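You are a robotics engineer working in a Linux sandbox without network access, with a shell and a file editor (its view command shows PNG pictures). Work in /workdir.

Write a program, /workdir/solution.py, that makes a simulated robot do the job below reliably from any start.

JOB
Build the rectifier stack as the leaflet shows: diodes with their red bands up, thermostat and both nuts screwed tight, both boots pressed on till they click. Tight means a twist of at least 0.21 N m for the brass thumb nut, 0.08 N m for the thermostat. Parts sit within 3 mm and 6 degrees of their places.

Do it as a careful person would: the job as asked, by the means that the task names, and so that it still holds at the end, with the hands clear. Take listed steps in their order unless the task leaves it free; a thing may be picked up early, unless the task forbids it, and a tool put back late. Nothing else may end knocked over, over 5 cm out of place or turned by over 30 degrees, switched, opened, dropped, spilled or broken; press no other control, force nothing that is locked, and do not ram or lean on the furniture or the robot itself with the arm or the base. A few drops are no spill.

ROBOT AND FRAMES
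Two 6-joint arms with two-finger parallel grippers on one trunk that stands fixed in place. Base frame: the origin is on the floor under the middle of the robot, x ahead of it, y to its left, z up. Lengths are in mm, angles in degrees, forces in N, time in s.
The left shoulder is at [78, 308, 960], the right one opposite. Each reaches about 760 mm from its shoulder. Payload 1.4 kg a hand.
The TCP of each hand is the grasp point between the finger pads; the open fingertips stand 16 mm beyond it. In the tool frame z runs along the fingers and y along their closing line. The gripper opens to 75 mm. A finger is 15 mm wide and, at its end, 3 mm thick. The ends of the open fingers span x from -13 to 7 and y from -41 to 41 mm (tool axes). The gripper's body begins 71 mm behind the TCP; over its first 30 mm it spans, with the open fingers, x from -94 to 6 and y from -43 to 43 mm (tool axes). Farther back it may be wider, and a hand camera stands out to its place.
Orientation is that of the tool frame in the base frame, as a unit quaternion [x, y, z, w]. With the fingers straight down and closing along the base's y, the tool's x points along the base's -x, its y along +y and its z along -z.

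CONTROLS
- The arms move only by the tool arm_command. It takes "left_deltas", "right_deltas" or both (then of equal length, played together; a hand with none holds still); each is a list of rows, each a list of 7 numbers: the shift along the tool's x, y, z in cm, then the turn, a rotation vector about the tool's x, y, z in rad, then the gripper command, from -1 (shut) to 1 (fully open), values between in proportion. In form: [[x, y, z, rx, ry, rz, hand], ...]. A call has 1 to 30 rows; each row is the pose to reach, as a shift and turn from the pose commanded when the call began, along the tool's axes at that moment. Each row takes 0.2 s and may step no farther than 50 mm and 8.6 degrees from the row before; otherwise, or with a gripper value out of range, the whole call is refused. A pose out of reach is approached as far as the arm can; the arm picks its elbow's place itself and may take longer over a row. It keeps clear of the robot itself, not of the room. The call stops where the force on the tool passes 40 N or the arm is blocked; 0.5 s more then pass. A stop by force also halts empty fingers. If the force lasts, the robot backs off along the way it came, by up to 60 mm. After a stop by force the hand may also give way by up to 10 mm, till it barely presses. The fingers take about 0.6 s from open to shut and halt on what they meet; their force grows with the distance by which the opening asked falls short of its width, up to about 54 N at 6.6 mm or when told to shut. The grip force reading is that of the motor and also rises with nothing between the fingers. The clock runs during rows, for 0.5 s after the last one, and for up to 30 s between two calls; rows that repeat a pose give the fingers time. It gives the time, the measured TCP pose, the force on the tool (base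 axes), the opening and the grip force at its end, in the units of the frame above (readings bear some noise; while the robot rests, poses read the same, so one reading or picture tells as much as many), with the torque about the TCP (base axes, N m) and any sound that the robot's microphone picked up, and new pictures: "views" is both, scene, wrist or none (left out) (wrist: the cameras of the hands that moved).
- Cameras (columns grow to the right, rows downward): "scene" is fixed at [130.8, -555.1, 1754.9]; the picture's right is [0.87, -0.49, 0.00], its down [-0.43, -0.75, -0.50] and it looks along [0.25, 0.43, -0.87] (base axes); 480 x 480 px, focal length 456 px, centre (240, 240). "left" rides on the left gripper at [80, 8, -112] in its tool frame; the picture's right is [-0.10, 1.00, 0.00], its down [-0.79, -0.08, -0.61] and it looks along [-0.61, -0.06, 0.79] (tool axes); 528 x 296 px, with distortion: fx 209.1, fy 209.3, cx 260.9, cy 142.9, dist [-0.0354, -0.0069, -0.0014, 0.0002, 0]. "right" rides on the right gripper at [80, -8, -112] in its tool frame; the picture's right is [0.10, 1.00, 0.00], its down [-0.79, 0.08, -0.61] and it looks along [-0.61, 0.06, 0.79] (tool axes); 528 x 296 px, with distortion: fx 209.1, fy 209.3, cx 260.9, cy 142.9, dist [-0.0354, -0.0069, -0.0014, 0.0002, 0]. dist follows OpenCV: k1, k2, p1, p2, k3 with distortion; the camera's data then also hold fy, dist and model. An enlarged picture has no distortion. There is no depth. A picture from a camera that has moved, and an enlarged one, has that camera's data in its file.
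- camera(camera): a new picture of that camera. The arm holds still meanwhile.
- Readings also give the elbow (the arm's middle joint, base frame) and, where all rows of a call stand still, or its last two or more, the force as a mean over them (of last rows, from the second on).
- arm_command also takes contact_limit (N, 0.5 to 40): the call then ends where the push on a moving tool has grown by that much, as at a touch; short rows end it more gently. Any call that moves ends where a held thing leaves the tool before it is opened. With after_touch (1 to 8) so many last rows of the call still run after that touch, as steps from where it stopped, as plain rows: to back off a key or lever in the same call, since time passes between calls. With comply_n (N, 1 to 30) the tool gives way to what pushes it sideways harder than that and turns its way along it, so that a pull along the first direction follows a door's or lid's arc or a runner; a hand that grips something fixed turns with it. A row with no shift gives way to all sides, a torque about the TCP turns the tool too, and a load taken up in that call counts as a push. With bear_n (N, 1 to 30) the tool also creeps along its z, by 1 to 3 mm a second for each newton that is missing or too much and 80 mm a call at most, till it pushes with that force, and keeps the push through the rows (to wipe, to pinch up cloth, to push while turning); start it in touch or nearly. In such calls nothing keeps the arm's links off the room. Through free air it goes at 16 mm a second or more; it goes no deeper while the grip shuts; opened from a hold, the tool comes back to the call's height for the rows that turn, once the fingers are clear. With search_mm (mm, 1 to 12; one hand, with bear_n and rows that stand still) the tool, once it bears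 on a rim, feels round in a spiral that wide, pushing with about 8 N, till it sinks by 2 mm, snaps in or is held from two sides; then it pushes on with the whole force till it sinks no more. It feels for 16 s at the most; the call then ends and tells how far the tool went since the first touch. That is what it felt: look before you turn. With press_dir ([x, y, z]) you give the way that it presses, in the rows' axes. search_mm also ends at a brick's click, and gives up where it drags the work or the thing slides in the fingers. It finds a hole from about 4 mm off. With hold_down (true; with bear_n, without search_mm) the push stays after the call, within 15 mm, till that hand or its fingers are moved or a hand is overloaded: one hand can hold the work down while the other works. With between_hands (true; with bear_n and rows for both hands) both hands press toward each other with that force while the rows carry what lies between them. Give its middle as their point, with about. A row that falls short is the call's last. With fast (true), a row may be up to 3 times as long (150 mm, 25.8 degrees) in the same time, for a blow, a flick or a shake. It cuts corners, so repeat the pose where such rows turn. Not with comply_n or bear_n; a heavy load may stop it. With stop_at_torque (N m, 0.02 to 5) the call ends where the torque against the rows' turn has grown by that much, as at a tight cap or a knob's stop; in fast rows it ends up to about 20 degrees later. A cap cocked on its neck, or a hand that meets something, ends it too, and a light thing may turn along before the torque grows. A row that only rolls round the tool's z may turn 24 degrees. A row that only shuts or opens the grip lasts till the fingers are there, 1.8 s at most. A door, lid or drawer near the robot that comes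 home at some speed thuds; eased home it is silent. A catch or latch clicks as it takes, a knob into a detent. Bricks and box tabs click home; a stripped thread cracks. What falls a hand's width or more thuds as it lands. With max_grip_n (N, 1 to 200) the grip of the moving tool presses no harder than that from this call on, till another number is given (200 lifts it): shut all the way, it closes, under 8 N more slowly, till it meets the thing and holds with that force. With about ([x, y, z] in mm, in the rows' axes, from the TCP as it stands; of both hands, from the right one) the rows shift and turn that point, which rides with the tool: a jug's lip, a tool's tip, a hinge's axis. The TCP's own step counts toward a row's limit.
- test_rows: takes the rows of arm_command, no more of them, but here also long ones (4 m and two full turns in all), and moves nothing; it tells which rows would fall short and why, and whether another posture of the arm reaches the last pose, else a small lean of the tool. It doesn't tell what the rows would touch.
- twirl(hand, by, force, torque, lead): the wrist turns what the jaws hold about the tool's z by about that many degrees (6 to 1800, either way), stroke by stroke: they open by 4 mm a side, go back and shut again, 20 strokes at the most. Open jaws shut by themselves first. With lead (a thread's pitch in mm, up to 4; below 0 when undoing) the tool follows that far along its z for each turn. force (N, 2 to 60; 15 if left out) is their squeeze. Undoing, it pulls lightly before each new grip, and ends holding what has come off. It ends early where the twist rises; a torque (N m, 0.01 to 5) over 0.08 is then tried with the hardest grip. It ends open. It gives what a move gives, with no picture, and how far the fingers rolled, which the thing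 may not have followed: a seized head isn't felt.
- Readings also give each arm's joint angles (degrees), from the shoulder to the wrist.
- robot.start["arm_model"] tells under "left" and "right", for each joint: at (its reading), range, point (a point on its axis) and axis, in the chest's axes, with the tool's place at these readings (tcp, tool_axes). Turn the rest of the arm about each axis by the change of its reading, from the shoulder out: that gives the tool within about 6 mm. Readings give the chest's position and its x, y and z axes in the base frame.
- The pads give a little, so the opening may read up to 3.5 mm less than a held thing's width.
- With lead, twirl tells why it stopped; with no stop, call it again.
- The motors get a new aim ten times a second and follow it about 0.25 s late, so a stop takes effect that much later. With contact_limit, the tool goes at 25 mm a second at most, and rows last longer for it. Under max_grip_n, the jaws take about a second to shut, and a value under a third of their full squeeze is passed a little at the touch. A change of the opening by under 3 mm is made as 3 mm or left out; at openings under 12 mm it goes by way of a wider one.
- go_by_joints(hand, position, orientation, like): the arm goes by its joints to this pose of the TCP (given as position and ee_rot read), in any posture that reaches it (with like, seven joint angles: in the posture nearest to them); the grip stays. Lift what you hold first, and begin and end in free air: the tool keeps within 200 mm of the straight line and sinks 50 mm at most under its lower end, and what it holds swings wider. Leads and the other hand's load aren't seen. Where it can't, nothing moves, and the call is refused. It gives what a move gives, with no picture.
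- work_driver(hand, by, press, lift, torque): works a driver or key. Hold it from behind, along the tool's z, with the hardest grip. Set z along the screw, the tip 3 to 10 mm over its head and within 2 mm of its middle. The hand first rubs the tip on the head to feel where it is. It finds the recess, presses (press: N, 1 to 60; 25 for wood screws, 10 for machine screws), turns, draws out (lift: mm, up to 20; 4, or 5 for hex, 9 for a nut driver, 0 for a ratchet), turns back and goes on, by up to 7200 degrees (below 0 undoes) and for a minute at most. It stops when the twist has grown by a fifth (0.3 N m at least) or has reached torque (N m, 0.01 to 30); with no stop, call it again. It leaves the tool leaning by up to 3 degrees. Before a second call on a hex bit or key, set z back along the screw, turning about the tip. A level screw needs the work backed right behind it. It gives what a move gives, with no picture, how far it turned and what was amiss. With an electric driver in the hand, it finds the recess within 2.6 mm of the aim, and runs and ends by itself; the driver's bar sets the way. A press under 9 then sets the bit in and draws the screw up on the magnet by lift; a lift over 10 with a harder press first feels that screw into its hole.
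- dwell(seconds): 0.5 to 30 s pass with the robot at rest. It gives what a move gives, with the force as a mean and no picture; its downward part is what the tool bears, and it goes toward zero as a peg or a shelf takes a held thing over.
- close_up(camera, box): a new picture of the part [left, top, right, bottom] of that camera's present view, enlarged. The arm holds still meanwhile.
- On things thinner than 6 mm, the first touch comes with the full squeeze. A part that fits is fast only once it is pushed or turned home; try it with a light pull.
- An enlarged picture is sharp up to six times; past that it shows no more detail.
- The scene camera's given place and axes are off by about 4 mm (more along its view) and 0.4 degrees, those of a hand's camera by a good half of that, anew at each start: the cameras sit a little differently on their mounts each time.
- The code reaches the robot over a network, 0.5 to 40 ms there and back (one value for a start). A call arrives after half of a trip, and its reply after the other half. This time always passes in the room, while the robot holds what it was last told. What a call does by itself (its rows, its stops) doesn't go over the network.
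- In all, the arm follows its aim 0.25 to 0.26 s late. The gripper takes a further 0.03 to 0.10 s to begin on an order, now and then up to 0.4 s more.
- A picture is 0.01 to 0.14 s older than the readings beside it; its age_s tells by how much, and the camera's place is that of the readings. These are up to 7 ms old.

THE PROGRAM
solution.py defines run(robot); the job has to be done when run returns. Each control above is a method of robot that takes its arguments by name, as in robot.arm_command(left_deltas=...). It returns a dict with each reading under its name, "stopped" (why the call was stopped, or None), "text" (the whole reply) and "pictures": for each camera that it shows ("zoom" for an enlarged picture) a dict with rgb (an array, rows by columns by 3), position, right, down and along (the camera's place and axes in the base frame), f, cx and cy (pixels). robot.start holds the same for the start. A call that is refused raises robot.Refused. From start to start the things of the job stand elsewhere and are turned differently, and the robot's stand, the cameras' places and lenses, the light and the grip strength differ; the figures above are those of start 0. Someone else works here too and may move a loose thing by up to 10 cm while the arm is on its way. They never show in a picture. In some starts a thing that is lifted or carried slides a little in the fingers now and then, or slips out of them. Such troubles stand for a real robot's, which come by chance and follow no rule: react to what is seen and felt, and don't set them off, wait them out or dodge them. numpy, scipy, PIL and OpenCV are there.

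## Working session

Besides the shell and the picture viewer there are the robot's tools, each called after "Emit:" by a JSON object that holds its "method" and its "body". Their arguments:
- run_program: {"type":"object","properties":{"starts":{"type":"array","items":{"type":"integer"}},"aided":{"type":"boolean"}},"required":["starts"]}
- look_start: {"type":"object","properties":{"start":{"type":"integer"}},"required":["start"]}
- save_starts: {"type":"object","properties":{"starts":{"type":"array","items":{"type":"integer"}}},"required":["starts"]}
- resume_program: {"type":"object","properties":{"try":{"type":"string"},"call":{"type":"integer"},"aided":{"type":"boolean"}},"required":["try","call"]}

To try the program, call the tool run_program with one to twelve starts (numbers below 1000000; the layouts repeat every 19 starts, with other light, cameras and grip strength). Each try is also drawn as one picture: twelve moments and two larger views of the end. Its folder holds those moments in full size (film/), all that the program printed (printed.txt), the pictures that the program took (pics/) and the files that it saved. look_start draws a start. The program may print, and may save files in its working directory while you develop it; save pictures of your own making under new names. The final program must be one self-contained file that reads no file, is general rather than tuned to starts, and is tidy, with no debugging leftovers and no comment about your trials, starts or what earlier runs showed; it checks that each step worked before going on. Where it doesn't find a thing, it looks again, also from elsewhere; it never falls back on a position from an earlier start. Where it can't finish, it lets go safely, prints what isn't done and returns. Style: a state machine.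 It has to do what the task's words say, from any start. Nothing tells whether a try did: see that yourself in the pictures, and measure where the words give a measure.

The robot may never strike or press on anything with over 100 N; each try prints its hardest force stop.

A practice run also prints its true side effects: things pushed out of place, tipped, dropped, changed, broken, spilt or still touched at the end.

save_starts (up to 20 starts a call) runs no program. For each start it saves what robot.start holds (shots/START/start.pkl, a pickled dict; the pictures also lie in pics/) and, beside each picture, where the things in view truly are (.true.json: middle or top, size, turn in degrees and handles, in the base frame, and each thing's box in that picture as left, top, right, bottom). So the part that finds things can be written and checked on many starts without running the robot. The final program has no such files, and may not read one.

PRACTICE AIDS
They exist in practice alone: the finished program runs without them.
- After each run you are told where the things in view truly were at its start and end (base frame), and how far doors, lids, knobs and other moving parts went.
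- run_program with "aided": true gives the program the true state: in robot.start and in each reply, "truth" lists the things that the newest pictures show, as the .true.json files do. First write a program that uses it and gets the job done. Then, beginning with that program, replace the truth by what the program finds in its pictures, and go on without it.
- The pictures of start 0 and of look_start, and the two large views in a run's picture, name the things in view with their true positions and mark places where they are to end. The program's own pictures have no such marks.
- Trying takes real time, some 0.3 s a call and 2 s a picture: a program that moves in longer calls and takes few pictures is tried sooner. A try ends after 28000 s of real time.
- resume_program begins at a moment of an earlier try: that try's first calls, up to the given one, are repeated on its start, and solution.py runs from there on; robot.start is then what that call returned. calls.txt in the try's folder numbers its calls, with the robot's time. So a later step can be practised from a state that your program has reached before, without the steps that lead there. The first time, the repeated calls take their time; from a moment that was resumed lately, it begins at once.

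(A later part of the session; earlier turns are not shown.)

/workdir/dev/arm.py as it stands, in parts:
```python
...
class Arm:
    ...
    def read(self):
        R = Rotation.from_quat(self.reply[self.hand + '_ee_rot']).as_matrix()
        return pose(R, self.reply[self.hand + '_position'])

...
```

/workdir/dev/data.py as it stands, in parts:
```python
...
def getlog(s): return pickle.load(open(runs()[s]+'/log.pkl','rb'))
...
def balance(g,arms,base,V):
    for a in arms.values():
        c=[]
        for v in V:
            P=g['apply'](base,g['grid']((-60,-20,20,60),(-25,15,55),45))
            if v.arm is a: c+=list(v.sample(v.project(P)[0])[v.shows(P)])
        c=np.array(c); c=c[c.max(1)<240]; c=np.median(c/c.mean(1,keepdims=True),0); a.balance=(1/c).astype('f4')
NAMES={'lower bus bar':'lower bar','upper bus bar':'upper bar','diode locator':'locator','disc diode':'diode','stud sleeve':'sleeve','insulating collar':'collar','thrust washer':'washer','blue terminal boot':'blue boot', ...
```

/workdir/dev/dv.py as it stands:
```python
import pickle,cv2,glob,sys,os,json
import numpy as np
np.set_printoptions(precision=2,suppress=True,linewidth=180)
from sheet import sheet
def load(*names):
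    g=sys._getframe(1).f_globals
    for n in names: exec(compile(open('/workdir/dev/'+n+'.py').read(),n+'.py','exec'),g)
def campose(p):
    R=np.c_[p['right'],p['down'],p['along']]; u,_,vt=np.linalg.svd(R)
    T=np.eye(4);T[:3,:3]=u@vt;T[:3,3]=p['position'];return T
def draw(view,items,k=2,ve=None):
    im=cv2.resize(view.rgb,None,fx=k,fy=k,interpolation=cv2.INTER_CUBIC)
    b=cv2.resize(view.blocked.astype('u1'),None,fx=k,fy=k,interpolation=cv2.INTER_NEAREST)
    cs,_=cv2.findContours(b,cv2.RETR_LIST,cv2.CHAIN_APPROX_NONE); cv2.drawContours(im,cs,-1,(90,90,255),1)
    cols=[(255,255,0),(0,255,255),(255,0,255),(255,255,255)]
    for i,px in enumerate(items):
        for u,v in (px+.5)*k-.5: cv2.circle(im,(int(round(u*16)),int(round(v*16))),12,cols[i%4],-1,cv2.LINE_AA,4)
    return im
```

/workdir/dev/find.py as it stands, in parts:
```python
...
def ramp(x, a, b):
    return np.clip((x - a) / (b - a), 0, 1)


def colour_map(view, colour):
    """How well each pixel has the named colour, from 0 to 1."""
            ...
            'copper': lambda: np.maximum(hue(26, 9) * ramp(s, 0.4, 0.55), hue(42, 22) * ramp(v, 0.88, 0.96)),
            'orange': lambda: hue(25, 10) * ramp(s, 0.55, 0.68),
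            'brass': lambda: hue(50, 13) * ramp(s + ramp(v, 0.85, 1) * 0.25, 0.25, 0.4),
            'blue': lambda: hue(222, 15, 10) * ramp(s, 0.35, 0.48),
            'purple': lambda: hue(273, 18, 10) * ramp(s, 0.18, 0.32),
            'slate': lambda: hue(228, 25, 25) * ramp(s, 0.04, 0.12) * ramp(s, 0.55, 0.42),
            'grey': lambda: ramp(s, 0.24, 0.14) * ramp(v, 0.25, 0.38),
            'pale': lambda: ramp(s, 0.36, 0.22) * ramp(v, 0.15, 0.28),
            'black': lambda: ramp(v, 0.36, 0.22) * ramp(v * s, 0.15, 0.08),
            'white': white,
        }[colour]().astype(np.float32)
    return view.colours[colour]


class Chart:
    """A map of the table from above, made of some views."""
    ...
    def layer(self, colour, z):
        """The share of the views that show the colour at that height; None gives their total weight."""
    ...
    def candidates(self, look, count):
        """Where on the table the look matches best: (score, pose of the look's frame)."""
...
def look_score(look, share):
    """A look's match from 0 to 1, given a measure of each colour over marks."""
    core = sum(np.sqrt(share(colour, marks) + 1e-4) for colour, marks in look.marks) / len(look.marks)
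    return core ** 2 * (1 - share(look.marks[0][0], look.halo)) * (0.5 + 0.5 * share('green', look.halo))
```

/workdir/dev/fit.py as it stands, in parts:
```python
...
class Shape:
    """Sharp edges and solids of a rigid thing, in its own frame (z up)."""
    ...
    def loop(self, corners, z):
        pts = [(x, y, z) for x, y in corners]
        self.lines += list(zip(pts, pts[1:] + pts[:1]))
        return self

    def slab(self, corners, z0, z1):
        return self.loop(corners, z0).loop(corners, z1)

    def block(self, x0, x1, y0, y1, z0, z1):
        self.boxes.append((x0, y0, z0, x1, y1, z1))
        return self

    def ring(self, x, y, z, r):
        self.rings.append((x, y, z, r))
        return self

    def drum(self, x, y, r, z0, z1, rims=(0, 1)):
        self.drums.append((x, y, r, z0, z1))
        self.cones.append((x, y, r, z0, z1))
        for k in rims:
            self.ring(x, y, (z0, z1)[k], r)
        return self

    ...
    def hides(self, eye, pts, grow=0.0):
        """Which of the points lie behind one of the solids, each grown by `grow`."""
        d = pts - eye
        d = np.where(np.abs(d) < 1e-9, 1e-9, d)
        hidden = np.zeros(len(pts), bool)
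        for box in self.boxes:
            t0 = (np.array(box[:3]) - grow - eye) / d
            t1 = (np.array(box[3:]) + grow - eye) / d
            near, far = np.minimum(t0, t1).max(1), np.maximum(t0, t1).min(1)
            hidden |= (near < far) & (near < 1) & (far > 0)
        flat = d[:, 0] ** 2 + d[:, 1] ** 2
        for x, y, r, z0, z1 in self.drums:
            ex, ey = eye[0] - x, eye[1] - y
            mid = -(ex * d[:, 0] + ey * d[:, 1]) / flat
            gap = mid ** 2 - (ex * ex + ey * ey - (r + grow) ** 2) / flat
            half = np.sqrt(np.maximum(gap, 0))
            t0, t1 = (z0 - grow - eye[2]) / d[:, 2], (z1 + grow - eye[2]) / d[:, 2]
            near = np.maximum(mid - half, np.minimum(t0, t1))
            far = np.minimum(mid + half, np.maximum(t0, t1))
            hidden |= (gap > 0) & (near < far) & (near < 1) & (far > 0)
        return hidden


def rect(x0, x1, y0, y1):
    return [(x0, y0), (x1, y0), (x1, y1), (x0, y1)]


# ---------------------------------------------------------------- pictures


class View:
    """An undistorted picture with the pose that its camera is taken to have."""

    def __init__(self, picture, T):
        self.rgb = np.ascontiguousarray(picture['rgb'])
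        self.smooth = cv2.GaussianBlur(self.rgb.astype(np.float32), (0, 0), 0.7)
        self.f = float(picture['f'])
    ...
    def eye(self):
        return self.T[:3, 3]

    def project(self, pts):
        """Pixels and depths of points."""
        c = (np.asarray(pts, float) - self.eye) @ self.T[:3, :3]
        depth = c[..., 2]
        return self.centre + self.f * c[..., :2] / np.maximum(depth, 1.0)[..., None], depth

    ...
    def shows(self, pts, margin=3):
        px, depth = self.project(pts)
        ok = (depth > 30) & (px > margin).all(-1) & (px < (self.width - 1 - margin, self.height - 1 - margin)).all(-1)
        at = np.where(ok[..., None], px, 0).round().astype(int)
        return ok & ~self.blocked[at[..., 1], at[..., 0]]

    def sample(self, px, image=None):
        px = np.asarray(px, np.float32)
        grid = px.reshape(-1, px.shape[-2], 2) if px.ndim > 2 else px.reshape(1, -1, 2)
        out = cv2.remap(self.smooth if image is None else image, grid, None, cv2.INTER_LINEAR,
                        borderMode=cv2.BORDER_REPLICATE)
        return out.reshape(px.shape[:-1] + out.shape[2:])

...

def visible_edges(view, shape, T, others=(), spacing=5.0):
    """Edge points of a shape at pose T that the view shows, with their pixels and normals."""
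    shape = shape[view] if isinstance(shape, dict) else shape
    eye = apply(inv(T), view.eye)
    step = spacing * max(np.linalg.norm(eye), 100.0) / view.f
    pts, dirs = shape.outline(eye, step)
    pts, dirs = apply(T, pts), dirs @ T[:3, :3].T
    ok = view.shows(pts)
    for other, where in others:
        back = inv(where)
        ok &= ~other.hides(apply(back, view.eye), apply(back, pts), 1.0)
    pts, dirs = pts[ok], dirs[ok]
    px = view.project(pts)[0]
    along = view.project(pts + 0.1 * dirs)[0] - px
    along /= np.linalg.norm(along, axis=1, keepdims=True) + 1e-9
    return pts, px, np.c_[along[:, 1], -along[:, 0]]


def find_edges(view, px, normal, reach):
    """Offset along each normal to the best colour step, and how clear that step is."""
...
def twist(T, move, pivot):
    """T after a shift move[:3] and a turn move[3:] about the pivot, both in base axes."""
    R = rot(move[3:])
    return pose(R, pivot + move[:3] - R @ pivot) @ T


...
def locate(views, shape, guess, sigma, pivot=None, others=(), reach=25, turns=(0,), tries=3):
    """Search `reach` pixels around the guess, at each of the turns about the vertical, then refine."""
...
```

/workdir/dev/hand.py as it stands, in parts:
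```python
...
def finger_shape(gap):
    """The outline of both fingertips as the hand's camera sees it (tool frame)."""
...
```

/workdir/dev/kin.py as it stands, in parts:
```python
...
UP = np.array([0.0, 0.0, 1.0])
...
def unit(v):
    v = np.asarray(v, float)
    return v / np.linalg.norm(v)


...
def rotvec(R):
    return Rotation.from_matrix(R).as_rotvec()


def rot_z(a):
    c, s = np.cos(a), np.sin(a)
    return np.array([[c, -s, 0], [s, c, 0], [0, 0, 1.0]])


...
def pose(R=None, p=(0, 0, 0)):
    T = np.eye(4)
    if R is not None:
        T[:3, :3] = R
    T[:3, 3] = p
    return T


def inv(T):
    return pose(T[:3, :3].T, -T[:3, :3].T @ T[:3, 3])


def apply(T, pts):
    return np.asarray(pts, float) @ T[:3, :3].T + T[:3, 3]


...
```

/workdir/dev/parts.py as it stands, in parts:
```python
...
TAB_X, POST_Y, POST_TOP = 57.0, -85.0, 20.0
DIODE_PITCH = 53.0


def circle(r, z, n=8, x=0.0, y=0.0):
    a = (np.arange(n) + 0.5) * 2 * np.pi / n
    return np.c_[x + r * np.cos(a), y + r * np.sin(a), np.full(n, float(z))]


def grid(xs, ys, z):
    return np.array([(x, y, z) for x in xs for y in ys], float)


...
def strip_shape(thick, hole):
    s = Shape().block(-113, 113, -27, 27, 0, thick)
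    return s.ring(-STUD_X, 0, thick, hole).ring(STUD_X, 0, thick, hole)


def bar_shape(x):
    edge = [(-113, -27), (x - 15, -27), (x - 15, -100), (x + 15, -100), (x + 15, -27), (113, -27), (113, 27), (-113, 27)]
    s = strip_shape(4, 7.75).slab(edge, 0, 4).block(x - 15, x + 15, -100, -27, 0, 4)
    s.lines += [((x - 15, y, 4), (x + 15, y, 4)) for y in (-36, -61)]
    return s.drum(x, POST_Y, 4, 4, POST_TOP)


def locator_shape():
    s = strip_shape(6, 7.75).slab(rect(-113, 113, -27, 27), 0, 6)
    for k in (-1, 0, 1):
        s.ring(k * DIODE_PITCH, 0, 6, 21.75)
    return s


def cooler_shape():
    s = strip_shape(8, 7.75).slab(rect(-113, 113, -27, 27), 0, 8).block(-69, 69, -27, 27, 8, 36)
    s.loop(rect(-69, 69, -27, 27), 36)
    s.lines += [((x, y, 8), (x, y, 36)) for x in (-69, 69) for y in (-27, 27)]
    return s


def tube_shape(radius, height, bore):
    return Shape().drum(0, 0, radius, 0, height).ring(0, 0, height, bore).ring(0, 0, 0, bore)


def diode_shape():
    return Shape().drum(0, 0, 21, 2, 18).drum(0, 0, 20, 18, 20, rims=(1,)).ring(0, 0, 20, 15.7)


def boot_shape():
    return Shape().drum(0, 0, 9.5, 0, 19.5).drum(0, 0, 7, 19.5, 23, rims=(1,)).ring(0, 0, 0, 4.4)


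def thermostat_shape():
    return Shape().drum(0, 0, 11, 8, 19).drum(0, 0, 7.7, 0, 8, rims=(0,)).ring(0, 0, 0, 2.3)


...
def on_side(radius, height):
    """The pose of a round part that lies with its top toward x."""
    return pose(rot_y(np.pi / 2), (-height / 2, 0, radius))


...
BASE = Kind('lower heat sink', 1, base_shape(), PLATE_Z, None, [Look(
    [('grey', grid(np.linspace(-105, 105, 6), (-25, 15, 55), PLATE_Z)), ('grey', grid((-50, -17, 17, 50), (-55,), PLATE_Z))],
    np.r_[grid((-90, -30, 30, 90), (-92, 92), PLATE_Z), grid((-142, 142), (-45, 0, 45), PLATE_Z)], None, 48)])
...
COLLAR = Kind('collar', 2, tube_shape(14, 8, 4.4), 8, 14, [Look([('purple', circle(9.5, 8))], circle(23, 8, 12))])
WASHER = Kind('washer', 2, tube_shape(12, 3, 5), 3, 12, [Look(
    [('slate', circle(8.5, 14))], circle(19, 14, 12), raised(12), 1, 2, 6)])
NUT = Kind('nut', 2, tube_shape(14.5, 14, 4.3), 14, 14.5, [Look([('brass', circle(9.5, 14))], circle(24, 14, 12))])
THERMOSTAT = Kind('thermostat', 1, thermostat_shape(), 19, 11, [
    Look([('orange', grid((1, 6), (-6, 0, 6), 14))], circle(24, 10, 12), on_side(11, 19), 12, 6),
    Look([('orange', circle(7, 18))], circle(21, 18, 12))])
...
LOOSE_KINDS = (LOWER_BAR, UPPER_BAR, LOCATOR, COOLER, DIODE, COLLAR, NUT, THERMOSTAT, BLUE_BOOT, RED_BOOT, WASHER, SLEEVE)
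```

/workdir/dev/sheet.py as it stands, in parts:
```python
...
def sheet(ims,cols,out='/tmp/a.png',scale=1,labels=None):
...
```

```bash
cd /workdir/dev; cat >> find.py <<'E'


class Thing:
    """One part and where it is taken to be."""

    def __init__(self, kind, T, quality=0.0):
        self.kind, self.T, self.quality = kind, T, quality
        self.built = False

    @property
    def lying(self):
        return self.T[2, 2] < 0.7

    @property
    def middle(self):
        return apply(self.T, [0, 0, self.kind.height / 2])

    @property
    def look(self):
        return min(self.kind.looks, key=lambda look: abs(look.rest[2, 2] - self.T[2, 2]))

    def clearance(self, pts):
        return self.kind.shape.distance(apply(inv(self.T), pts))


def settled(kind, T):
    """The same pose with a round part's spin taken out."""
    if kind.radius is None:
        return T
    axis = T[:3, 2]
    x = np.array([1.0, 0, 0]) if abs(axis[2]) > 0.7 else -UP
    x = unit(x - axis * (x @ axis))
    return pose(np.c_[x, np.cross(axis, x), axis], T[:3, 3])


def colour_score(views, look, T, others=()):
    """How well the views show the look's colours on a part at pose T."""
    frame = T @ inv(look.rest)

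    def share(colour, marks):
        pts, values = apply(frame, marks), [0.4]
        for view in views:
            ok = view.shows(pts) & ~hidden(view, pts, others)
            values += list(view.sample(view.project(pts)[0], colour_map(view, colour))[ok])
        return np.average(values, weights=[0.5] + [1] * (len(values) - 1))

    return look_score(look, share)


def best_views(views, pts, others, count):
    """The views that show the points largest and from above."""
    def worth(view):
        ray = pts.mean(0) - view.eye
        seen = (view.shows(pts) & ~hidden(view, pts, others)).mean()
        return seen ** 2 * view.f / np.linalg.norm(ray) * np.sqrt(max(-unit(ray)[2], 0))

    ranked = sorted(((worth(view), k) for k, view in enumerate(views)), reverse=True)
    return [views[k] for w, k in ranked[:count] if w > 0.3 * ranked[0][0]]


def fit_thing(views, kind, look, frame, others, shift=5.0, turns=(0,)):
    """Fit a part that rests near `frame` in the look's way, from each of the turns about the vertical."""
    pts = apply(frame, np.vstack([look.halo * (0.7, 0.7, 1)] + [marks for _, marks in look.marks]))
    views = best_views(views, pts, others, 4)
    if not views:
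        return None
    pivot = apply(frame @ look.rest, [0, 0, kind.height / 2])
    spin = 15 if look.rest[2, 2] < 0.5 else 4
    sigma = [shift, shift, look.lift + 1, look.tilt, look.tilt, spin]
    reach = int(np.clip(1.6 * shift * views[0].f / np.linalg.norm(pivot - views[0].eye), 4, 60))
    fits = [locate(views, kind.shape, frame @ pose(rot_z(np.radians(turn))) @ look.rest, sigma, pivot, others, reach, tries=2)
            for turn in turns]
    fit = max(fits, key=lambda f: f.merit)
    T = settled(kind, fit.T)
    return Thing(kind, T, np.sqrt(max(fit.merit, 0) * colour_score(views, look, T, others)))


def overlaps(thing, others):
    inner = thing.middle + np.r_[circle(0.5 * (thing.kind.radius or 20), 0, 4), [[0, 0, 0]]]
    for other in others:
        pts = np.c_[inner[:, :2], np.full(len(inner), other.middle[2])]
        reach = 2 if thing.kind.radius and other.kind.radius else 0.6 * max(other.kind.height, 12)
        if (other.clearance(pts) < reach).mean() > 0.5:
            return True
    return False


def find_things(views, wanted, known, low, high):
    """Find the wanted parts ({kind: how many}) between two corners of the table, beside the known ones."""
    found, charts = [], {}
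    tall = [(thing.kind.shape, thing.T) for thing in known if thing.kind is BASE]
    for long_parts in (True, False):
        options = []
        for kind, count in wanted.items():
            if count == 0 or (kind.radius is None) != long_parts:
                continue
            if long_parts not in charts:
                charts[long_parts] = Chart(views, low, high, 4 if long_parts else 2.5, tall)
            for look in kind.looks:
                tried = 0
                for score, frame in charts[long_parts].candidates(look, 12):
                    if score < 0.2 or tried > count + 1 or overlaps(Thing(kind, frame @ look.rest), known + found):
                        continue
                    tried += 1
                    turns = (0, 60, 120, 180, 240, 300) if look.rest[2, 2] < 0.5 else (0,)
                    options.append(fit_thing(views, kind, look, frame, tall, turns=turns))
        for thing in sorted(filter(None, options), key=lambda thing: -thing.quality):
            have = sum(other.kind is thing.kind for other in found)
            if thing.quality > 0.42 and have < wanted[thing.kind] and not overlaps(thing, known + found):
                found.append(thing)
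        OPT.extend(options)
    return found
OPT=[]
E
python3 - <<'E'
s=open('/workdir/dev/fit.py').read()
s=s.replace('''        return hidden


def rect''','''        return hidden

    def distance(self, pts):
        """How far points are from the nearest solid; negative inside."""
        nearest = np.full(pts.shape[:-1], np.inf)
        for box in np.array(self.boxes).reshape(-1, 2, 3):
            out = np.maximum(box[0] - pts, pts - box[1])
            nearest = np.minimum(nearest, np.linalg.norm(np.maximum(out, 0), axis=-1) + np.minimum(out.max(-1), 0))
        for x, y, r, z0, z1 in self.drums:
            side = np.hypot(pts[..., 0] - x, pts[..., 1] - y) - r
            end = np.maximum(z0 - pts[..., 2], pts[..., 2] - z1)
            nearest = np.minimum(nearest, np.hypot(np.maximum(side, 0), np.maximum(end, 0)) + np.minimum(np.maximum(side, end), 0))
        return nearest


def rect''')
s=s.replace('''    ok = view.shows(pts)
    for other, where in others:
        back = inv(where)
        ok &= ~other.hides(apply(back, view.eye), apply(back, pts), 1.0)
''','''    ok = view.shows(pts) & ~hidden(view, pts, others)
''')
s=s.replace('''def visible_edges(''','''def hidden(view, pts, others):
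    """Which points lie behind one of the other shapes, given as (shape, pose)."""
    behind = np.zeros(len(pts), bool)
    for shape, T in others:
        back = inv(T)
        behind |= shape.hides(apply(back, view.eye), apply(back, pts), 1.0)
    return behind


def visible_edges(''')
s=s.replace("        hidden = np.zeros(len(pts), bool)","        behind = np.zeros(len(pts), bool)").replace("            hidden |= (near","            behind |= (near").replace("            hidden |= (gap","            behind |= (gap").replace("        return hidden\n","        return behind\n")
open('/workdir/dev/fit.py','w').write(s)
E
cat > t1.py <<'E'
from data import *
import time
load('kin','fit','parts','hand','arm','find')
A=pickle.load(open('truths.pkl','rb')); out={}; W={}; Gs=[]
for s in range(19):
    arms,base,V=views(globals(),getlog(s)); balance(globals(),arms,base,V)
    sk=[t for t in A[s] if t['name']=='lower heat sink'][0]
    G=base@inv(pose(rot_z(np.radians(sk['yaw'])),(*sk['centre'][:2],730))); Gs.append(np.r_[base[:2,3]-sk['centre'][:2],np.degrees(rotvec(G[:3,:3]))[2]].round(1))
    V=[v for v in V if v.tag in('near','far')]; t0=time.process_time(); OPT.clear()
    F=find_things(V,{k:k.count for k in LOOSE_KINDS},[Thing(BASE,base)],(140,-860),(900,860))
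    W[s]=[(t.kind.name,inv(G)@t.T) for t in F]+[(BASE.name,inv(G)@base)]
    for k in LOOSE_KINDS:
        tr=[apply(G,t['centre']) for t in A[s] if NAMES.get(t['name'],t['name'])==k.name]
        f=[t for t in F if t.kind is k]; c=lambda t:apply(t.T,[0,-36.5,10]) if 'bar' in k.name else t.middle
        err=max([min(np.linalg.norm(c(t)-p) for p in tr) for t in f]+[0]) if len(tr)==k.count else 0
        rest=[o.quality for o in OPT if o and o.kind is k and not overlaps(o,F)]
        out.setdefault(k.name,[]).append((min(t.quality for t in f) if len(f)==k.count else 0,max(rest+[0]),err))
print(time.process_time()-t0,*Gs); pickle.dump(W,open('layouts.pkl','wb'))
for n,r in out.items(): print(n[:10].ljust(10),' '.join('%2d/%-2d'%(100*a,100*b) for a,b,e in r)); print('  err     ',' '.join('%5.1f'%e for a,b,e in r))
E
python3 t1.py
```

```text
8.835331876999987 [-0.8 -9.3 -1.2] [-9.5  1.1  0.3] [0.5 2.4 1. ] [-5.6  6.   0.6] [-0.6 -4.7 -0.8] [-0.2 -1.2  0.3] [ 3.8 -5.2 -0.5] [ 3.8 -8.5 -1.3] [-2.7  4.3 -0. ] [-1.2  4.4  0.3] [  5.2 -12.5  -0.8] [-0.2 -6.7 -0.3] [ 1.9 -2.7 -0.4] [6.8 8.8 1.5] [ 3.7 -4.4 -0. ] [-18.1  -1.7   0.4] [-0.   6.   1.1] [12.7 -3.  -0.5] [ 0.  -0.2 -0.3]
lower bar  56/19 57/24 61/26 66/25 53/25 74/26 51/14 54/23 52/28 59/28 56/26 59/21 59/27 49/25 57/21 58/25 69/24 61/21 71/26
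  err        2.3   3.1   3.6   2.6   3.9   2.9   1.9   3.0   3.0   4.9   4.1   3.3   4.0   4.5   7.4   3.1   4.6   5.4   6.1
upper bar  63/31 65/24 61/22 60/29 51/27 70/21 68/23 56/23 62/30 65/24 67/25 60/26 74/25 52/28 62/26 49/20 65/22 55/24 61/26
  err       10.1   2.5   4.6   5.3   3.1   6.3   3.3   4.0   2.1   4.3   1.6   7.4   2.6   9.9   5.1   3.6   2.3   5.8   5.0
locator    77/0  78/0  69/0  76/0  82/0  79/0  83/0  76/0  75/0  69/0  79/0  77/0  81/0  79/0  85/0  80/0  86/0  87/0  80/0 
  err        2.2   1.4   2.6   2.6   2.8   3.3   2.8   2.5   0.8   1.0   1.9   2.6   2.7   2.1   5.1   2.4   3.1   1.8   2.4
upper heat 61/35 67/24 64/28 70/35 65/27 57/24  0/41 48/43  0/37 45/0  55/27 59/32 66/14 45/23 64/17 64/20 51/22 64/30 58/20
  err        3.6   3.9   7.2   2.1   6.3   5.2   0.0   6.1   0.0   1.2   5.4   2.9   4.0   5.1   7.1   3.7   8.1   4.1   4.4
diode      69/29 72/27 67/24 78/25 65/26 64/25 69/31 59/30 72/27 59/25 67/31 58/25 69/25 57/28 70/28 74/27 68/29 68/22 67/29
  err        0.8   3.7   6.0   4.1   3.3   5.0   3.1   2.7   3.4   3.7   2.7   2.3   2.4   4.9   6.5   6.3   5.7   4.5   5.4
collar     82/0  80/0  73/0  84/0  71/0  80/0  74/0  78/0  81/0  67/0  82/0   0/0   0/0  72/0  82/0  82/0  84/0  74/0  81/0 
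  err        2.8   3.6   6.7   1.9   2.8   4.3   2.2   2.5   2.2   5.3   3.9   2.1   1.4   5.0   5.4   3.6   3.0   6.0   2.0
nut        79/0  75/13 64/0  78/17 74/0  60/19 73/0  74/0  57/0  66/0  71/21 75/16 82/23 76/0  77/10 74/14 80/0  76/0  73/0 
  err        0.0   0.0   0.0   0.0   0.0   0.0   0.0   0.0   0.0   0.0   0.0   0.0   0.0   0.0   0.0   0.0   0.0   0.0   0.0
thermostat 59/0  67/45 75/0  67/43 70/0  59/0  67/47 70/0  60/0  55/0  72/38 77/0  67/45 66/0  55/0  71/33 70/38 59/0  72/40
  err        0.0   0.0   0.0   0.0   0.0   0.0   0.0   0.0   0.0   0.0   0.0   0.0   0.0   0.0   0.0   0.0   0.0   0.0   0.0
blue boot  71/22 69/22 77/29 71/26 72/20 73/55 68/22 70/24 66/0  68/25 69/0  74/26 72/32 70/21 69/26 70/36 72/28 68/28 69/23
  err        2.9   2.4   4.6   1.2   1.5   2.4   4.4   3.3   1.2   1.0   6.1   3.4   2.3   8.8   5.7   3.0   1.8   2.6   5.7
red boot   74/42 67/55 73/42 73/44 71/57 70/8  77/35 62/42 72/49 71/43 73/47 73/44 73/41 70/48 71/47 69/40 74/0  69/48 70/50
  err        1.3   1.9   3.7   5.6   3.0   3.0   0.8   0.4   3.8   1.8   3.1   2.5   2.2   4.9   4.1   2.8   3.8   3.4   3.1
washer     61/23 60/24 53/25 51/21 64/0  65/31 65/19 55/0  65/0  61/16 65/18 64/16 65/23 57/23 58/26 51/49 51/22 56/20 65/22
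  err        3.3   4.7   5.5   3.2   2.7   5.2   2.4   1.9   2.8   4.5   4.7   3.8   1.4   5.4   5.1   4.2   6.5   6.7   5.7
sleeve     72/37 67/40 71/36 69/33 75/34 68/39 72/34 62/40 78/45 59/35 62/32 75/39 74/35 68/38 73/37 62/46 75/34 71/27 73/34
  err        3.4   1.9   3.9   4.5   2.2   4.4   3.0   4.5   2.2   3.8   1.1   3.8   1.3   3.1   3.9   4.0   1.4   5.3   5.3
```

```bash
cd /workdir/dev; cat > t1.py <<'E'
from data import *
load('kin','fit','parts','hand','arm','find')
A=pickle.load(open('truths.pkl','rb')); W=pickle.load(open('layouts.pkl','rb')); K={k.name:k for k in LOOSE_KINDS}
best={}
for s in range(19):
    arms,base,V=views(globals(),getlog(s))
    G=base@inv(W[s][-1][1])
    for n,T in W[s]:
        if n not in('thermostat','upper heat sink'): continue
        T=G@T; P=apply(T,[0,0,10]); r=24 if n=='thermostat' else 110
        for v in V:
            if v.shows(apply(T,[(-r,0,10),(r,0,10),(0,0,0),(0,0,30)])).all():
                (u,w),d=v.project(P); k=v.f/d; sharp=np.percentile(np.abs(cv2.Laplacian(v.smooth,cv2.CV_32F)),99.5)
                best.setdefault(n,[]).append((k*sharp**.3,v,T,r,s))
ims=[]
for n,l in best.items():
    for _,v,T,r,s in sorted(l,key=lambda x:-x[0])[:(8 if n=='thermostat' else 4)]:
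        f=locate([v],K[n].shape,T,[5,5,3,3,3,6],apply(T,[0,0,10]),reach=10); (u,w),d=v.project(apply(f.T,[0,0,10])); k=190/(r*v.f/d)
        im=cv2.warpAffine(v.rgb,np.array([[1,0,-u],[0,1,-w]])*k+[[0,0,190],[0,0,190]],(380,380),flags=cv2.INTER_CUBIC)
        if r>50: im=(255*(im/255)**.6).astype('u1')
        for p in (visible_edges(v,K[n].shape,f.T)[1]-[u,w])*k+190: cv2.circle(im,tuple(p.round().astype(int).tolist()),1,(255,255,0),-1)
        ims.append(im)
sheet(ims,4)
E
python3 t1.py
```

```text
(no output)
```

View /tmp/a.png

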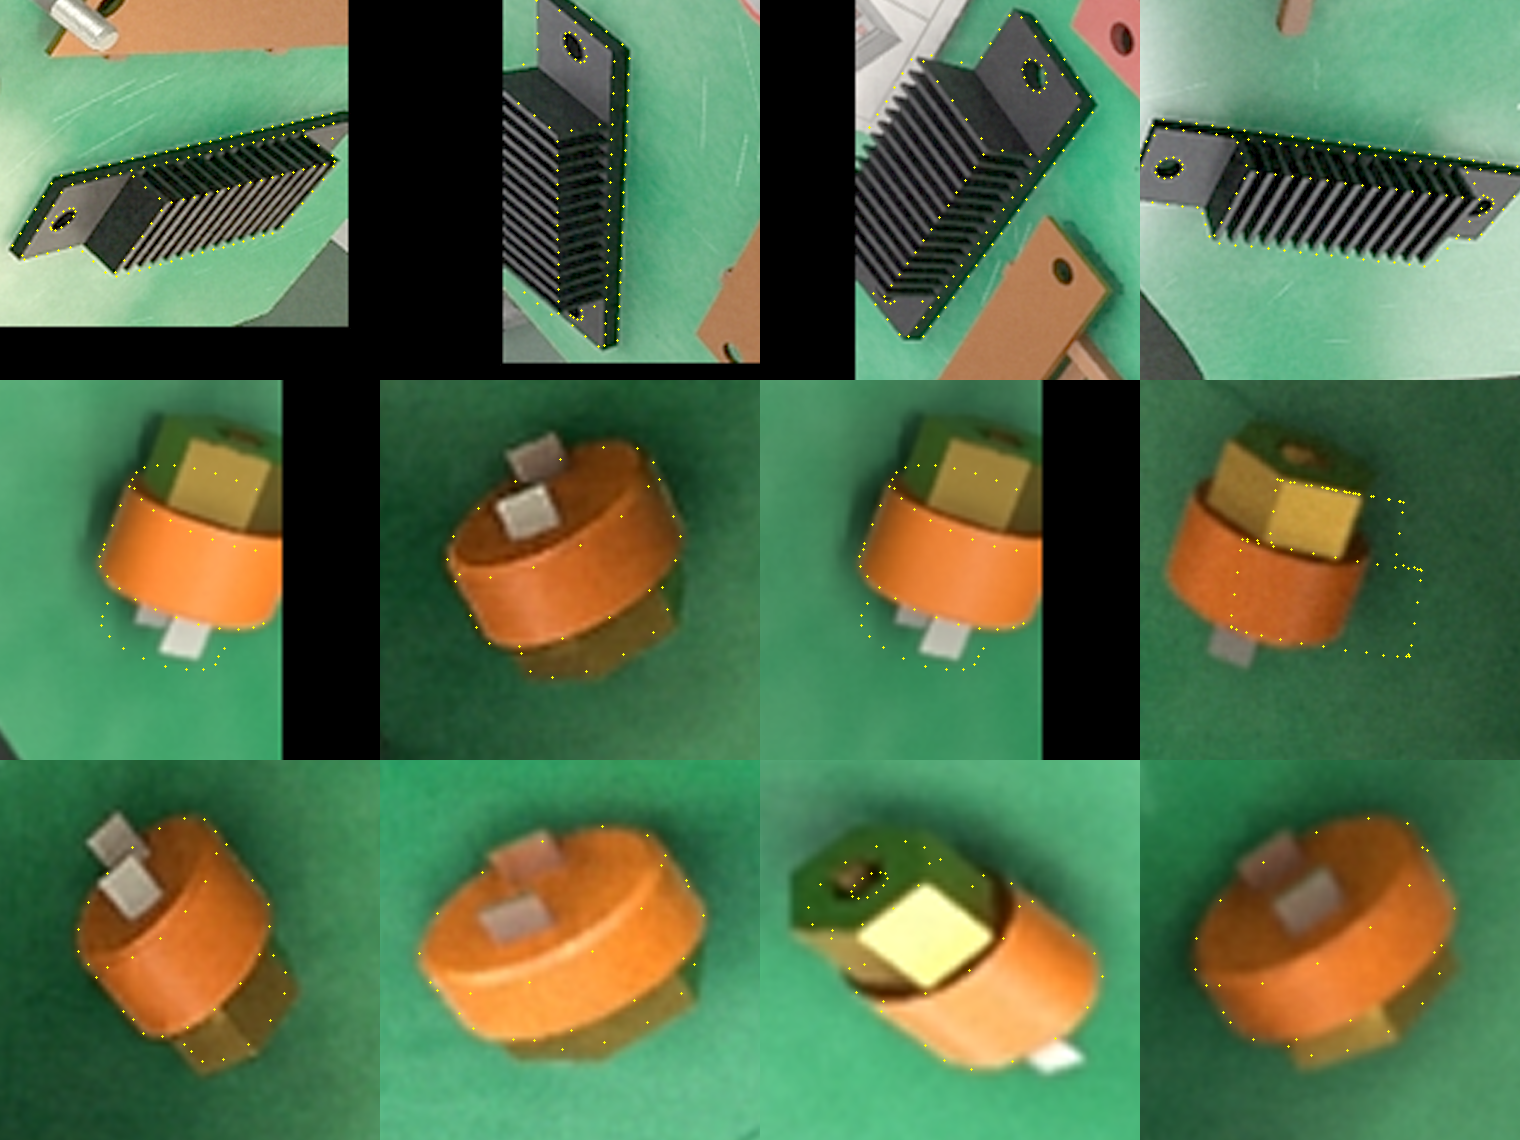

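```bash
cd /workdir/dev; cat > dimfit.py <<'E'
def dimfit(name,fn,p,inst,sigma,iters=4):
    p=np.array(p,float)
    for it in range(iters):
        Js=[];os_=[];sh=[]; shape=fn(p); H=0;g=0
        for v,T,oth in inst:
            piv=apply(T,[0,0,5]); f=locate([v],shape,T,sigma,piv,oth,reach=int(4*v.f/np.linalg.norm(piv-v.eye))+3); sh.append(f.share)
            if f.share<.3: continue
            pts,px,n=visible_edges(v,shape,f.T,oth); off,cl=find_edges(v,px,n,2.5); J=[]
            for k in range(len(p)):
                q=p.copy();q[k]+=1e-5; px2=visible_edges(v,fn(q),f.T,oth)[1]
                J.append(((px2-px)*n).sum(1)/1e-5 if len(px2)==len(px) and np.abs(px2-px).max()<.01 else np.zeros(len(px)))
            for k in range(6):
                m=np.zeros(6);m[k]=1e-5; J.append(((v.project(apply(twist(np.eye(4),m,piv),pts))[0]-px)*n).sum(1)/1e-5)
            J=np.array(J).T; w=cl/(1+(off/.8)**2)**2/.4**2; N=len(p)
            Hh=J.T@(w[:,None]*J); gg=J.T@(w*off); Pr=np.diag(1/(np.array(sigma)*np.repeat([1,np.pi/180],3))**2); Hh[N:,N:]+=Pr
            m=np.r_[apply(f.T@inv(T),piv)-piv,rotvec(f.T[:3,:3]@T[:3,:3].T)]; gg[N:]-=Pr@m
            S=Hh[:N,N:]@np.linalg.inv(Hh[N:,N:]); H=H+Hh[:N,:N]-S@Hh[N:,:N]; g=g+gg[:N]-S@gg[N:]
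        p=p+np.linalg.solve(H+np.eye(len(p)),g)
    print(name,len(inst),p,'+-',np.sqrt(np.diag(np.linalg.inv(H+1e-3*np.eye(len(p))))).round(2),'share',np.median(sh).round(2)); return p
def S(): return Shape()
def barf(x):
    def f(p):
        L,Wd,t,hr,tw,tl,b0,b1,py,pr,pz=p
        e=[(-L,-Wd),(x-tw,-Wd),(x-tw,-tl),(x+tw,-tl),(x+tw,-Wd),(L,-Wd),(L,Wd),(-L,Wd)]
        s=S().block(-L,L,-Wd,Wd,4-t,4).ring(-97.5,0,4,hr).ring(97.5,0,4,hr).slab(e,4-t,4).block(x-tw,x+tw,-tl,-Wd,4-t,4)
        s.lines+=[((x-tw,y,4),(x+tw,y,4)) for y in (-b0,-b1)]
        return s.drum(x,-py,pr,4,pz)
    return f
def coolf(p):
    L,Wd,t,hr,fx,h=p
    s=S().block(-L,L,-Wd,Wd,0,t).ring(-97.5,0,t,hr).ring(97.5,0,t,hr).slab(rect(-L,L,-Wd,Wd),0,t).block(-fx,fx,-Wd,Wd,t,h)
    s.lines+=[((x,y,t),(x,y,h)) for x in (-fx,fx) for y in (-Wd,Wd)]+[((x,-Wd,z),(x,Wd,z)) for x in (-fx,fx) for z in (t,h)]
    return s
def locf(p):
    L,Wd,t,hr,br,pit=p
    s=S().block(-L,L,-Wd,Wd,6-t,6).ring(-97.5,0,6,hr).ring(97.5,0,6,hr).slab(rect(-L,L,-Wd,Wd),6-t,6)
    for k in(-1,0,1): s.ring(k*pit,0,6,br)
    return s
tube=lambda p:tube_shape(*p)
DIM={'thermostat':(lambda p:S().drum(0,0,p[0],p[1],p[2]).drum(0,0,p[3],p[4],p[1],rims=(0,)).ring(0,0,p[4],p[5]),[11,8,19,9,-1.5,2.5]),
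'diode':(lambda p:S().drum(0,0,p[0],p[1],p[2]).drum(0,0,p[3],p[2],20,rims=(1,)).ring(0,0,20,p[4]),[21,2,18,20,15.7]),
'sleeve':(tube,[7,36,4.3]),'collar':(tube,[14,8,4.4]),'washer':(tube,[12,3,5]),'nut':(tube,[14.5,14,4.3]),
'boot':(lambda p:S().drum(0,0,p[0],0,p[1]).drum(0,0,p[2],p[1],p[3],rims=(1,)).ring(0,0,0,p[4]),[9.5,19.5,7,23,4.4]),
'lower bar':(barf(-57),[113,27,4,7.75,15,100,36,61,85,4,20]),'upper bar':(barf(57),[113,27,4,7.75,15,100,36,61,85,4,20]),
'upper heat sink':(coolf,[113,27,8,7.3,69,36]),'locator':(locf,[113,27,6,7.75,21.75,53])}
E
cat > t1.py <<'E'
from data import *
load('kin','fit','parts','hand','arm','find','dimfit')
W=pickle.load(open('layouts.pkl','rb')); K={k.name:k for k in LOOSE_KINDS}
best={}
for s in range(19):
    arms,base,V=views(globals(),getlog(s))
    G=base@inv(W[s][-1][1])
    for n,T in W[s][:-1]:
        T=G@T; P=apply(T,[0,0,10]); r=(K[n].radius or 100)
        for v in V:
            if v.shows(apply(T,[(-r,0,10),(r,0,10),(0,r/3,0),(0,-r/3,30)])).all():
                best.setdefault(n.split()[-1] if 'boot' in n else n,[]).append((v.f/np.linalg.norm(P-v.eye),v,T,[(BASE.shape,base)]))
for n,(fn,p) in DIM.items():
    inst=[x[1:] for x in sorted(best[n],key=lambda x:-x[0])[:30]]
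    t=4 if n in('thermostat','upper bar') else .5
    dimfit(n,fn,p,inst,[4,4,3 if 'bar' in n else 1.2,t,t,10 if n in('boot','thermostat') else 3])
E
python3 t1.py
```

```text
thermostat 30 [10.94  8.24 19.68  8.6  -0.67  2.58] +- [0.03 0.72 0.72 0.04 0.72 0.12] share 0.69
diode 30 [20.97  3.67 19.33 20.8  16.27] +- [0.02 0.06 0.03 0.02 0.02] share 0.83
sleeve 30 [ 7.07 35.24  4.33] +- [0.01 0.11 0.01] share 0.9
collar 30 [13.97  7.54  4.39] +- [0.02 0.06 0.02] share 0.87
washer 30 [11.61  3.21  4.92] +- [0.02 0.11 0.02] share 0.79
nut 30 [14.33 13.16  4.35] +- [0.02 0.09 0.02] share 0.73
boot 30 [ 9.33 19.85  6.84 22.79  4.66] +- [0.02 0.05 0.04 0.04 0.07] share 0.66
lower bar 30 [113.98  26.49   1.17   7.17  15.23  99.25  35.12  58.22  82.49   3.62  19.36] +- [0.05 0.03 0.05 0.03 0.02 0.12 0.07 0.08 0.1  0.03 0.12] share 0.75
upper bar 30 [113.86  25.49   0.22   7.07  15.39  93.3   34.31  56.52  79.07   3.54  19.83] +- [0.04 0.03 0.05 0.02 0.03 0.13 0.07 0.08 0.08 0.03 0.09] share 0.89
upper heat sink 30 [113.58  26.76   9.04   6.47  66.71  34.37] +- [0.08 0.05 0.05 0.04 0.07 0.09] share 0.77
locator 30 [113.73  27.28   5.72   7.01  21.19  53.27] +- [0.04 0.03 0.03 0.02 0.02 0.03] share 0.9
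```

```bash
cd /workdir/dev; python3 - <<'E'
s=open('parts.py').read()
s=s.replace('''    s = strip_shape(8, 7.75).slab(rect(-113, 113, -27, 27), 0, 8).block(-69, 69, -27, 27, 8, 36)
    s.loop(rect(-69, 69, -27, 27), 36)
    s.lines += [((x, y, 8), (x, y, 36)) for x in (-69, 69) for y in (-27, 27)]
''','''    s = strip_shape(8, 7.2).slab(rect(-113, 113, -27, 27), 0, 8).block(-FIN_END, FIN_END, -27, 27, 8, 36)
    s.lines += [((x, y, 8), (x, y, 36)) for x in (-FIN_END, FIN_END) for y in (-27, 27)]
    s.lines += [((x, -27, z), (x, 27, z)) for x in (-FIN_END, FIN_END) for z in (8, 36)]
''').replace("DIODE_PITCH = 53.0\n","DIODE_PITCH = 53.0\nFIN_END = 66.5\n")
s=s.replace("strip_shape(4, 7.75)","strip_shape(4, 7.4)").replace("strip_shape(6, 7.75)","strip_shape(6, 7.3)").replace("21.75","21.4")
s=s.replace("Shape().drum(0, 0, 21, 2, 18).drum(0, 0, 20, 18, 20, rims=(1,)).ring(0, 0, 20, 15.7)","Shape().drum(0, 0, 21, 2, 20).ring(0, 0, 20, 16.3)")
s=s.replace("Shape().drum(0, 0, 9.5, 0, 19.5).drum(0, 0, 7, 19.5, 23, rims=(1,)).ring(0, 0, 0, 4.4)","Shape().drum(0, 0, 9.4, 0, 20).drum(0, 0, 6.9, 20, 23, rims=(1,)).ring(0, 0, 0, 4.6)")
s=s.replace("Shape().drum(0, 0, 11, 8, 19).drum(0, 0, 7.7, 0, 8, rims=(0,)).ring(0, 0, 0, 2.3)","Shape().drum(0, 0, 11, 9, 20.3).drum(0, 0, 8.6, 0, 9, rims=(0,)).ring(0, 0, 0, 2.6)")
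s=s.replace("thermostat_shape(), 19, 11","thermostat_shape(), 20, 11").replace("on_side(11, 19)","on_side(11, 20)").replace("grid((1, 6), (-6, 0, 6), 14))]","grid((2, 7), (-6, 0, 6), 14))]")
s=s.replace("tube_shape(12, 3, 5)","tube_shape(11.8, 3, 4.95)").replace("tube_shape(14.5, 14, 4.3)","tube_shape(14.35, 14, 4.35)")
s=s.replace("'black': lambda: ramp(v, 0.36, 0.22)","'black': lambda: ramp(v, 0.4, 0.26)")
open('parts.py','w').write(s)
s=open('find.py').read()
s=s.replace("'black': lambda: ramp(v, 0.36, 0.22) * ramp(v * s, 0.15, 0.08)","'black': lambda: ramp(v, 0.42, 0.28) * ramp(v * s, 0.12, 0.07)")
open('find.py','w').write(s)
E
cat > t_find.py <<'E'
from data import *
import time
load('kin','fit','parts','hand','arm','find')
A=pickle.load(open('truths.pkl','rb')); out={}; W={}; CL={}
for s in range(19):
    arms,base,V=views(globals(),getlog(s)); balance(globals(),arms,base,V)
    sk=[t for t in A[s] if t['name']=='lower heat sink'][0]
    G=base@inv(pose(rot_z(np.radians(sk['yaw'])),(*sk['centre'][:2],730)))
    V=[v for v in V if v.tag in('near','far')]; t0=time.process_time(); OPT.clear()
    F=find_things(V,{k:k.count for k in LOOSE_KINDS},[Thing(BASE,base)],(140,-860),(900,860))
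    W[s]=[(t.kind.name,inv(G)@t.T) for t in F]+[(BASE.name,inv(G)@base)]
    ch=Chart(V,(100,-860),(900,860),4); CL[s]=(ch.layer('green',0),ch.layer('green',12),ch.layer(None,0),[(t.kind.name,t.T) for t in F]+[(BASE.name,base)],{h:a.model.x for h,a in arms.items()})
    for k in LOOSE_KINDS:
        f=[t for t in F if t.kind is k]
        rest=[o.quality for o in OPT if o and o.kind is k and not overlaps(o,F)]
        out.setdefault(k.name,[]).append((min(t.quality for t in f) if len(f)==k.count else 0,max(rest+[0])))
pickle.dump(W,open('layouts.pkl','wb')); pickle.dump(CL,open('worlds.pkl','wb'))
for n,r in out.items():
    r=np.array(r); print(n[:10].ljust(10),'worst',np.sort(r[:,0])[:3],'best false',np.sort(r[:,1])[-2:],'least lead',(r[:,0]-r[:,1]).min().round(2))
E
python3 t_find.py
```

```text
lower bar  worst [0.5  0.51 0.53] best false [0.28 0.29] least lead 0.24
upper bar  worst [0.49 0.52 0.53] best false [0.3  0.31] least lead 0.25
locator    worst [0.71 0.71 0.77] best false [0. 0.] least lead 0.71
upper heat worst [0.53 0.54 0.56] best false [0.38 0.39] least lead 0.27
diode      worst [0.61 0.62 0.63] best false [0.3  0.34] least lead 0.31
collar     worst [0.   0.   0.68] best false [0. 0.] least lead 0.0
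nut        worst [0.58 0.61 0.65] best false [0.22 0.3 ] least lead 0.42
thermostat worst [0.54 0.57 0.59] best false [0.43 0.46] least lead 0.23
blue boot  worst [0.68 0.68 0.69] best false [0.51 0.55] least lead 0.17
red boot   worst [0.63 0.67 0.69] best false [0.56 0.56] least lead 0.11
washer     worst [0.5  0.52 0.53] best false [0.3  0.46] least lead 0.06
sleeve     worst [0.6  0.62 0.62] best false [0.47 0.48] least lead 0.15
```

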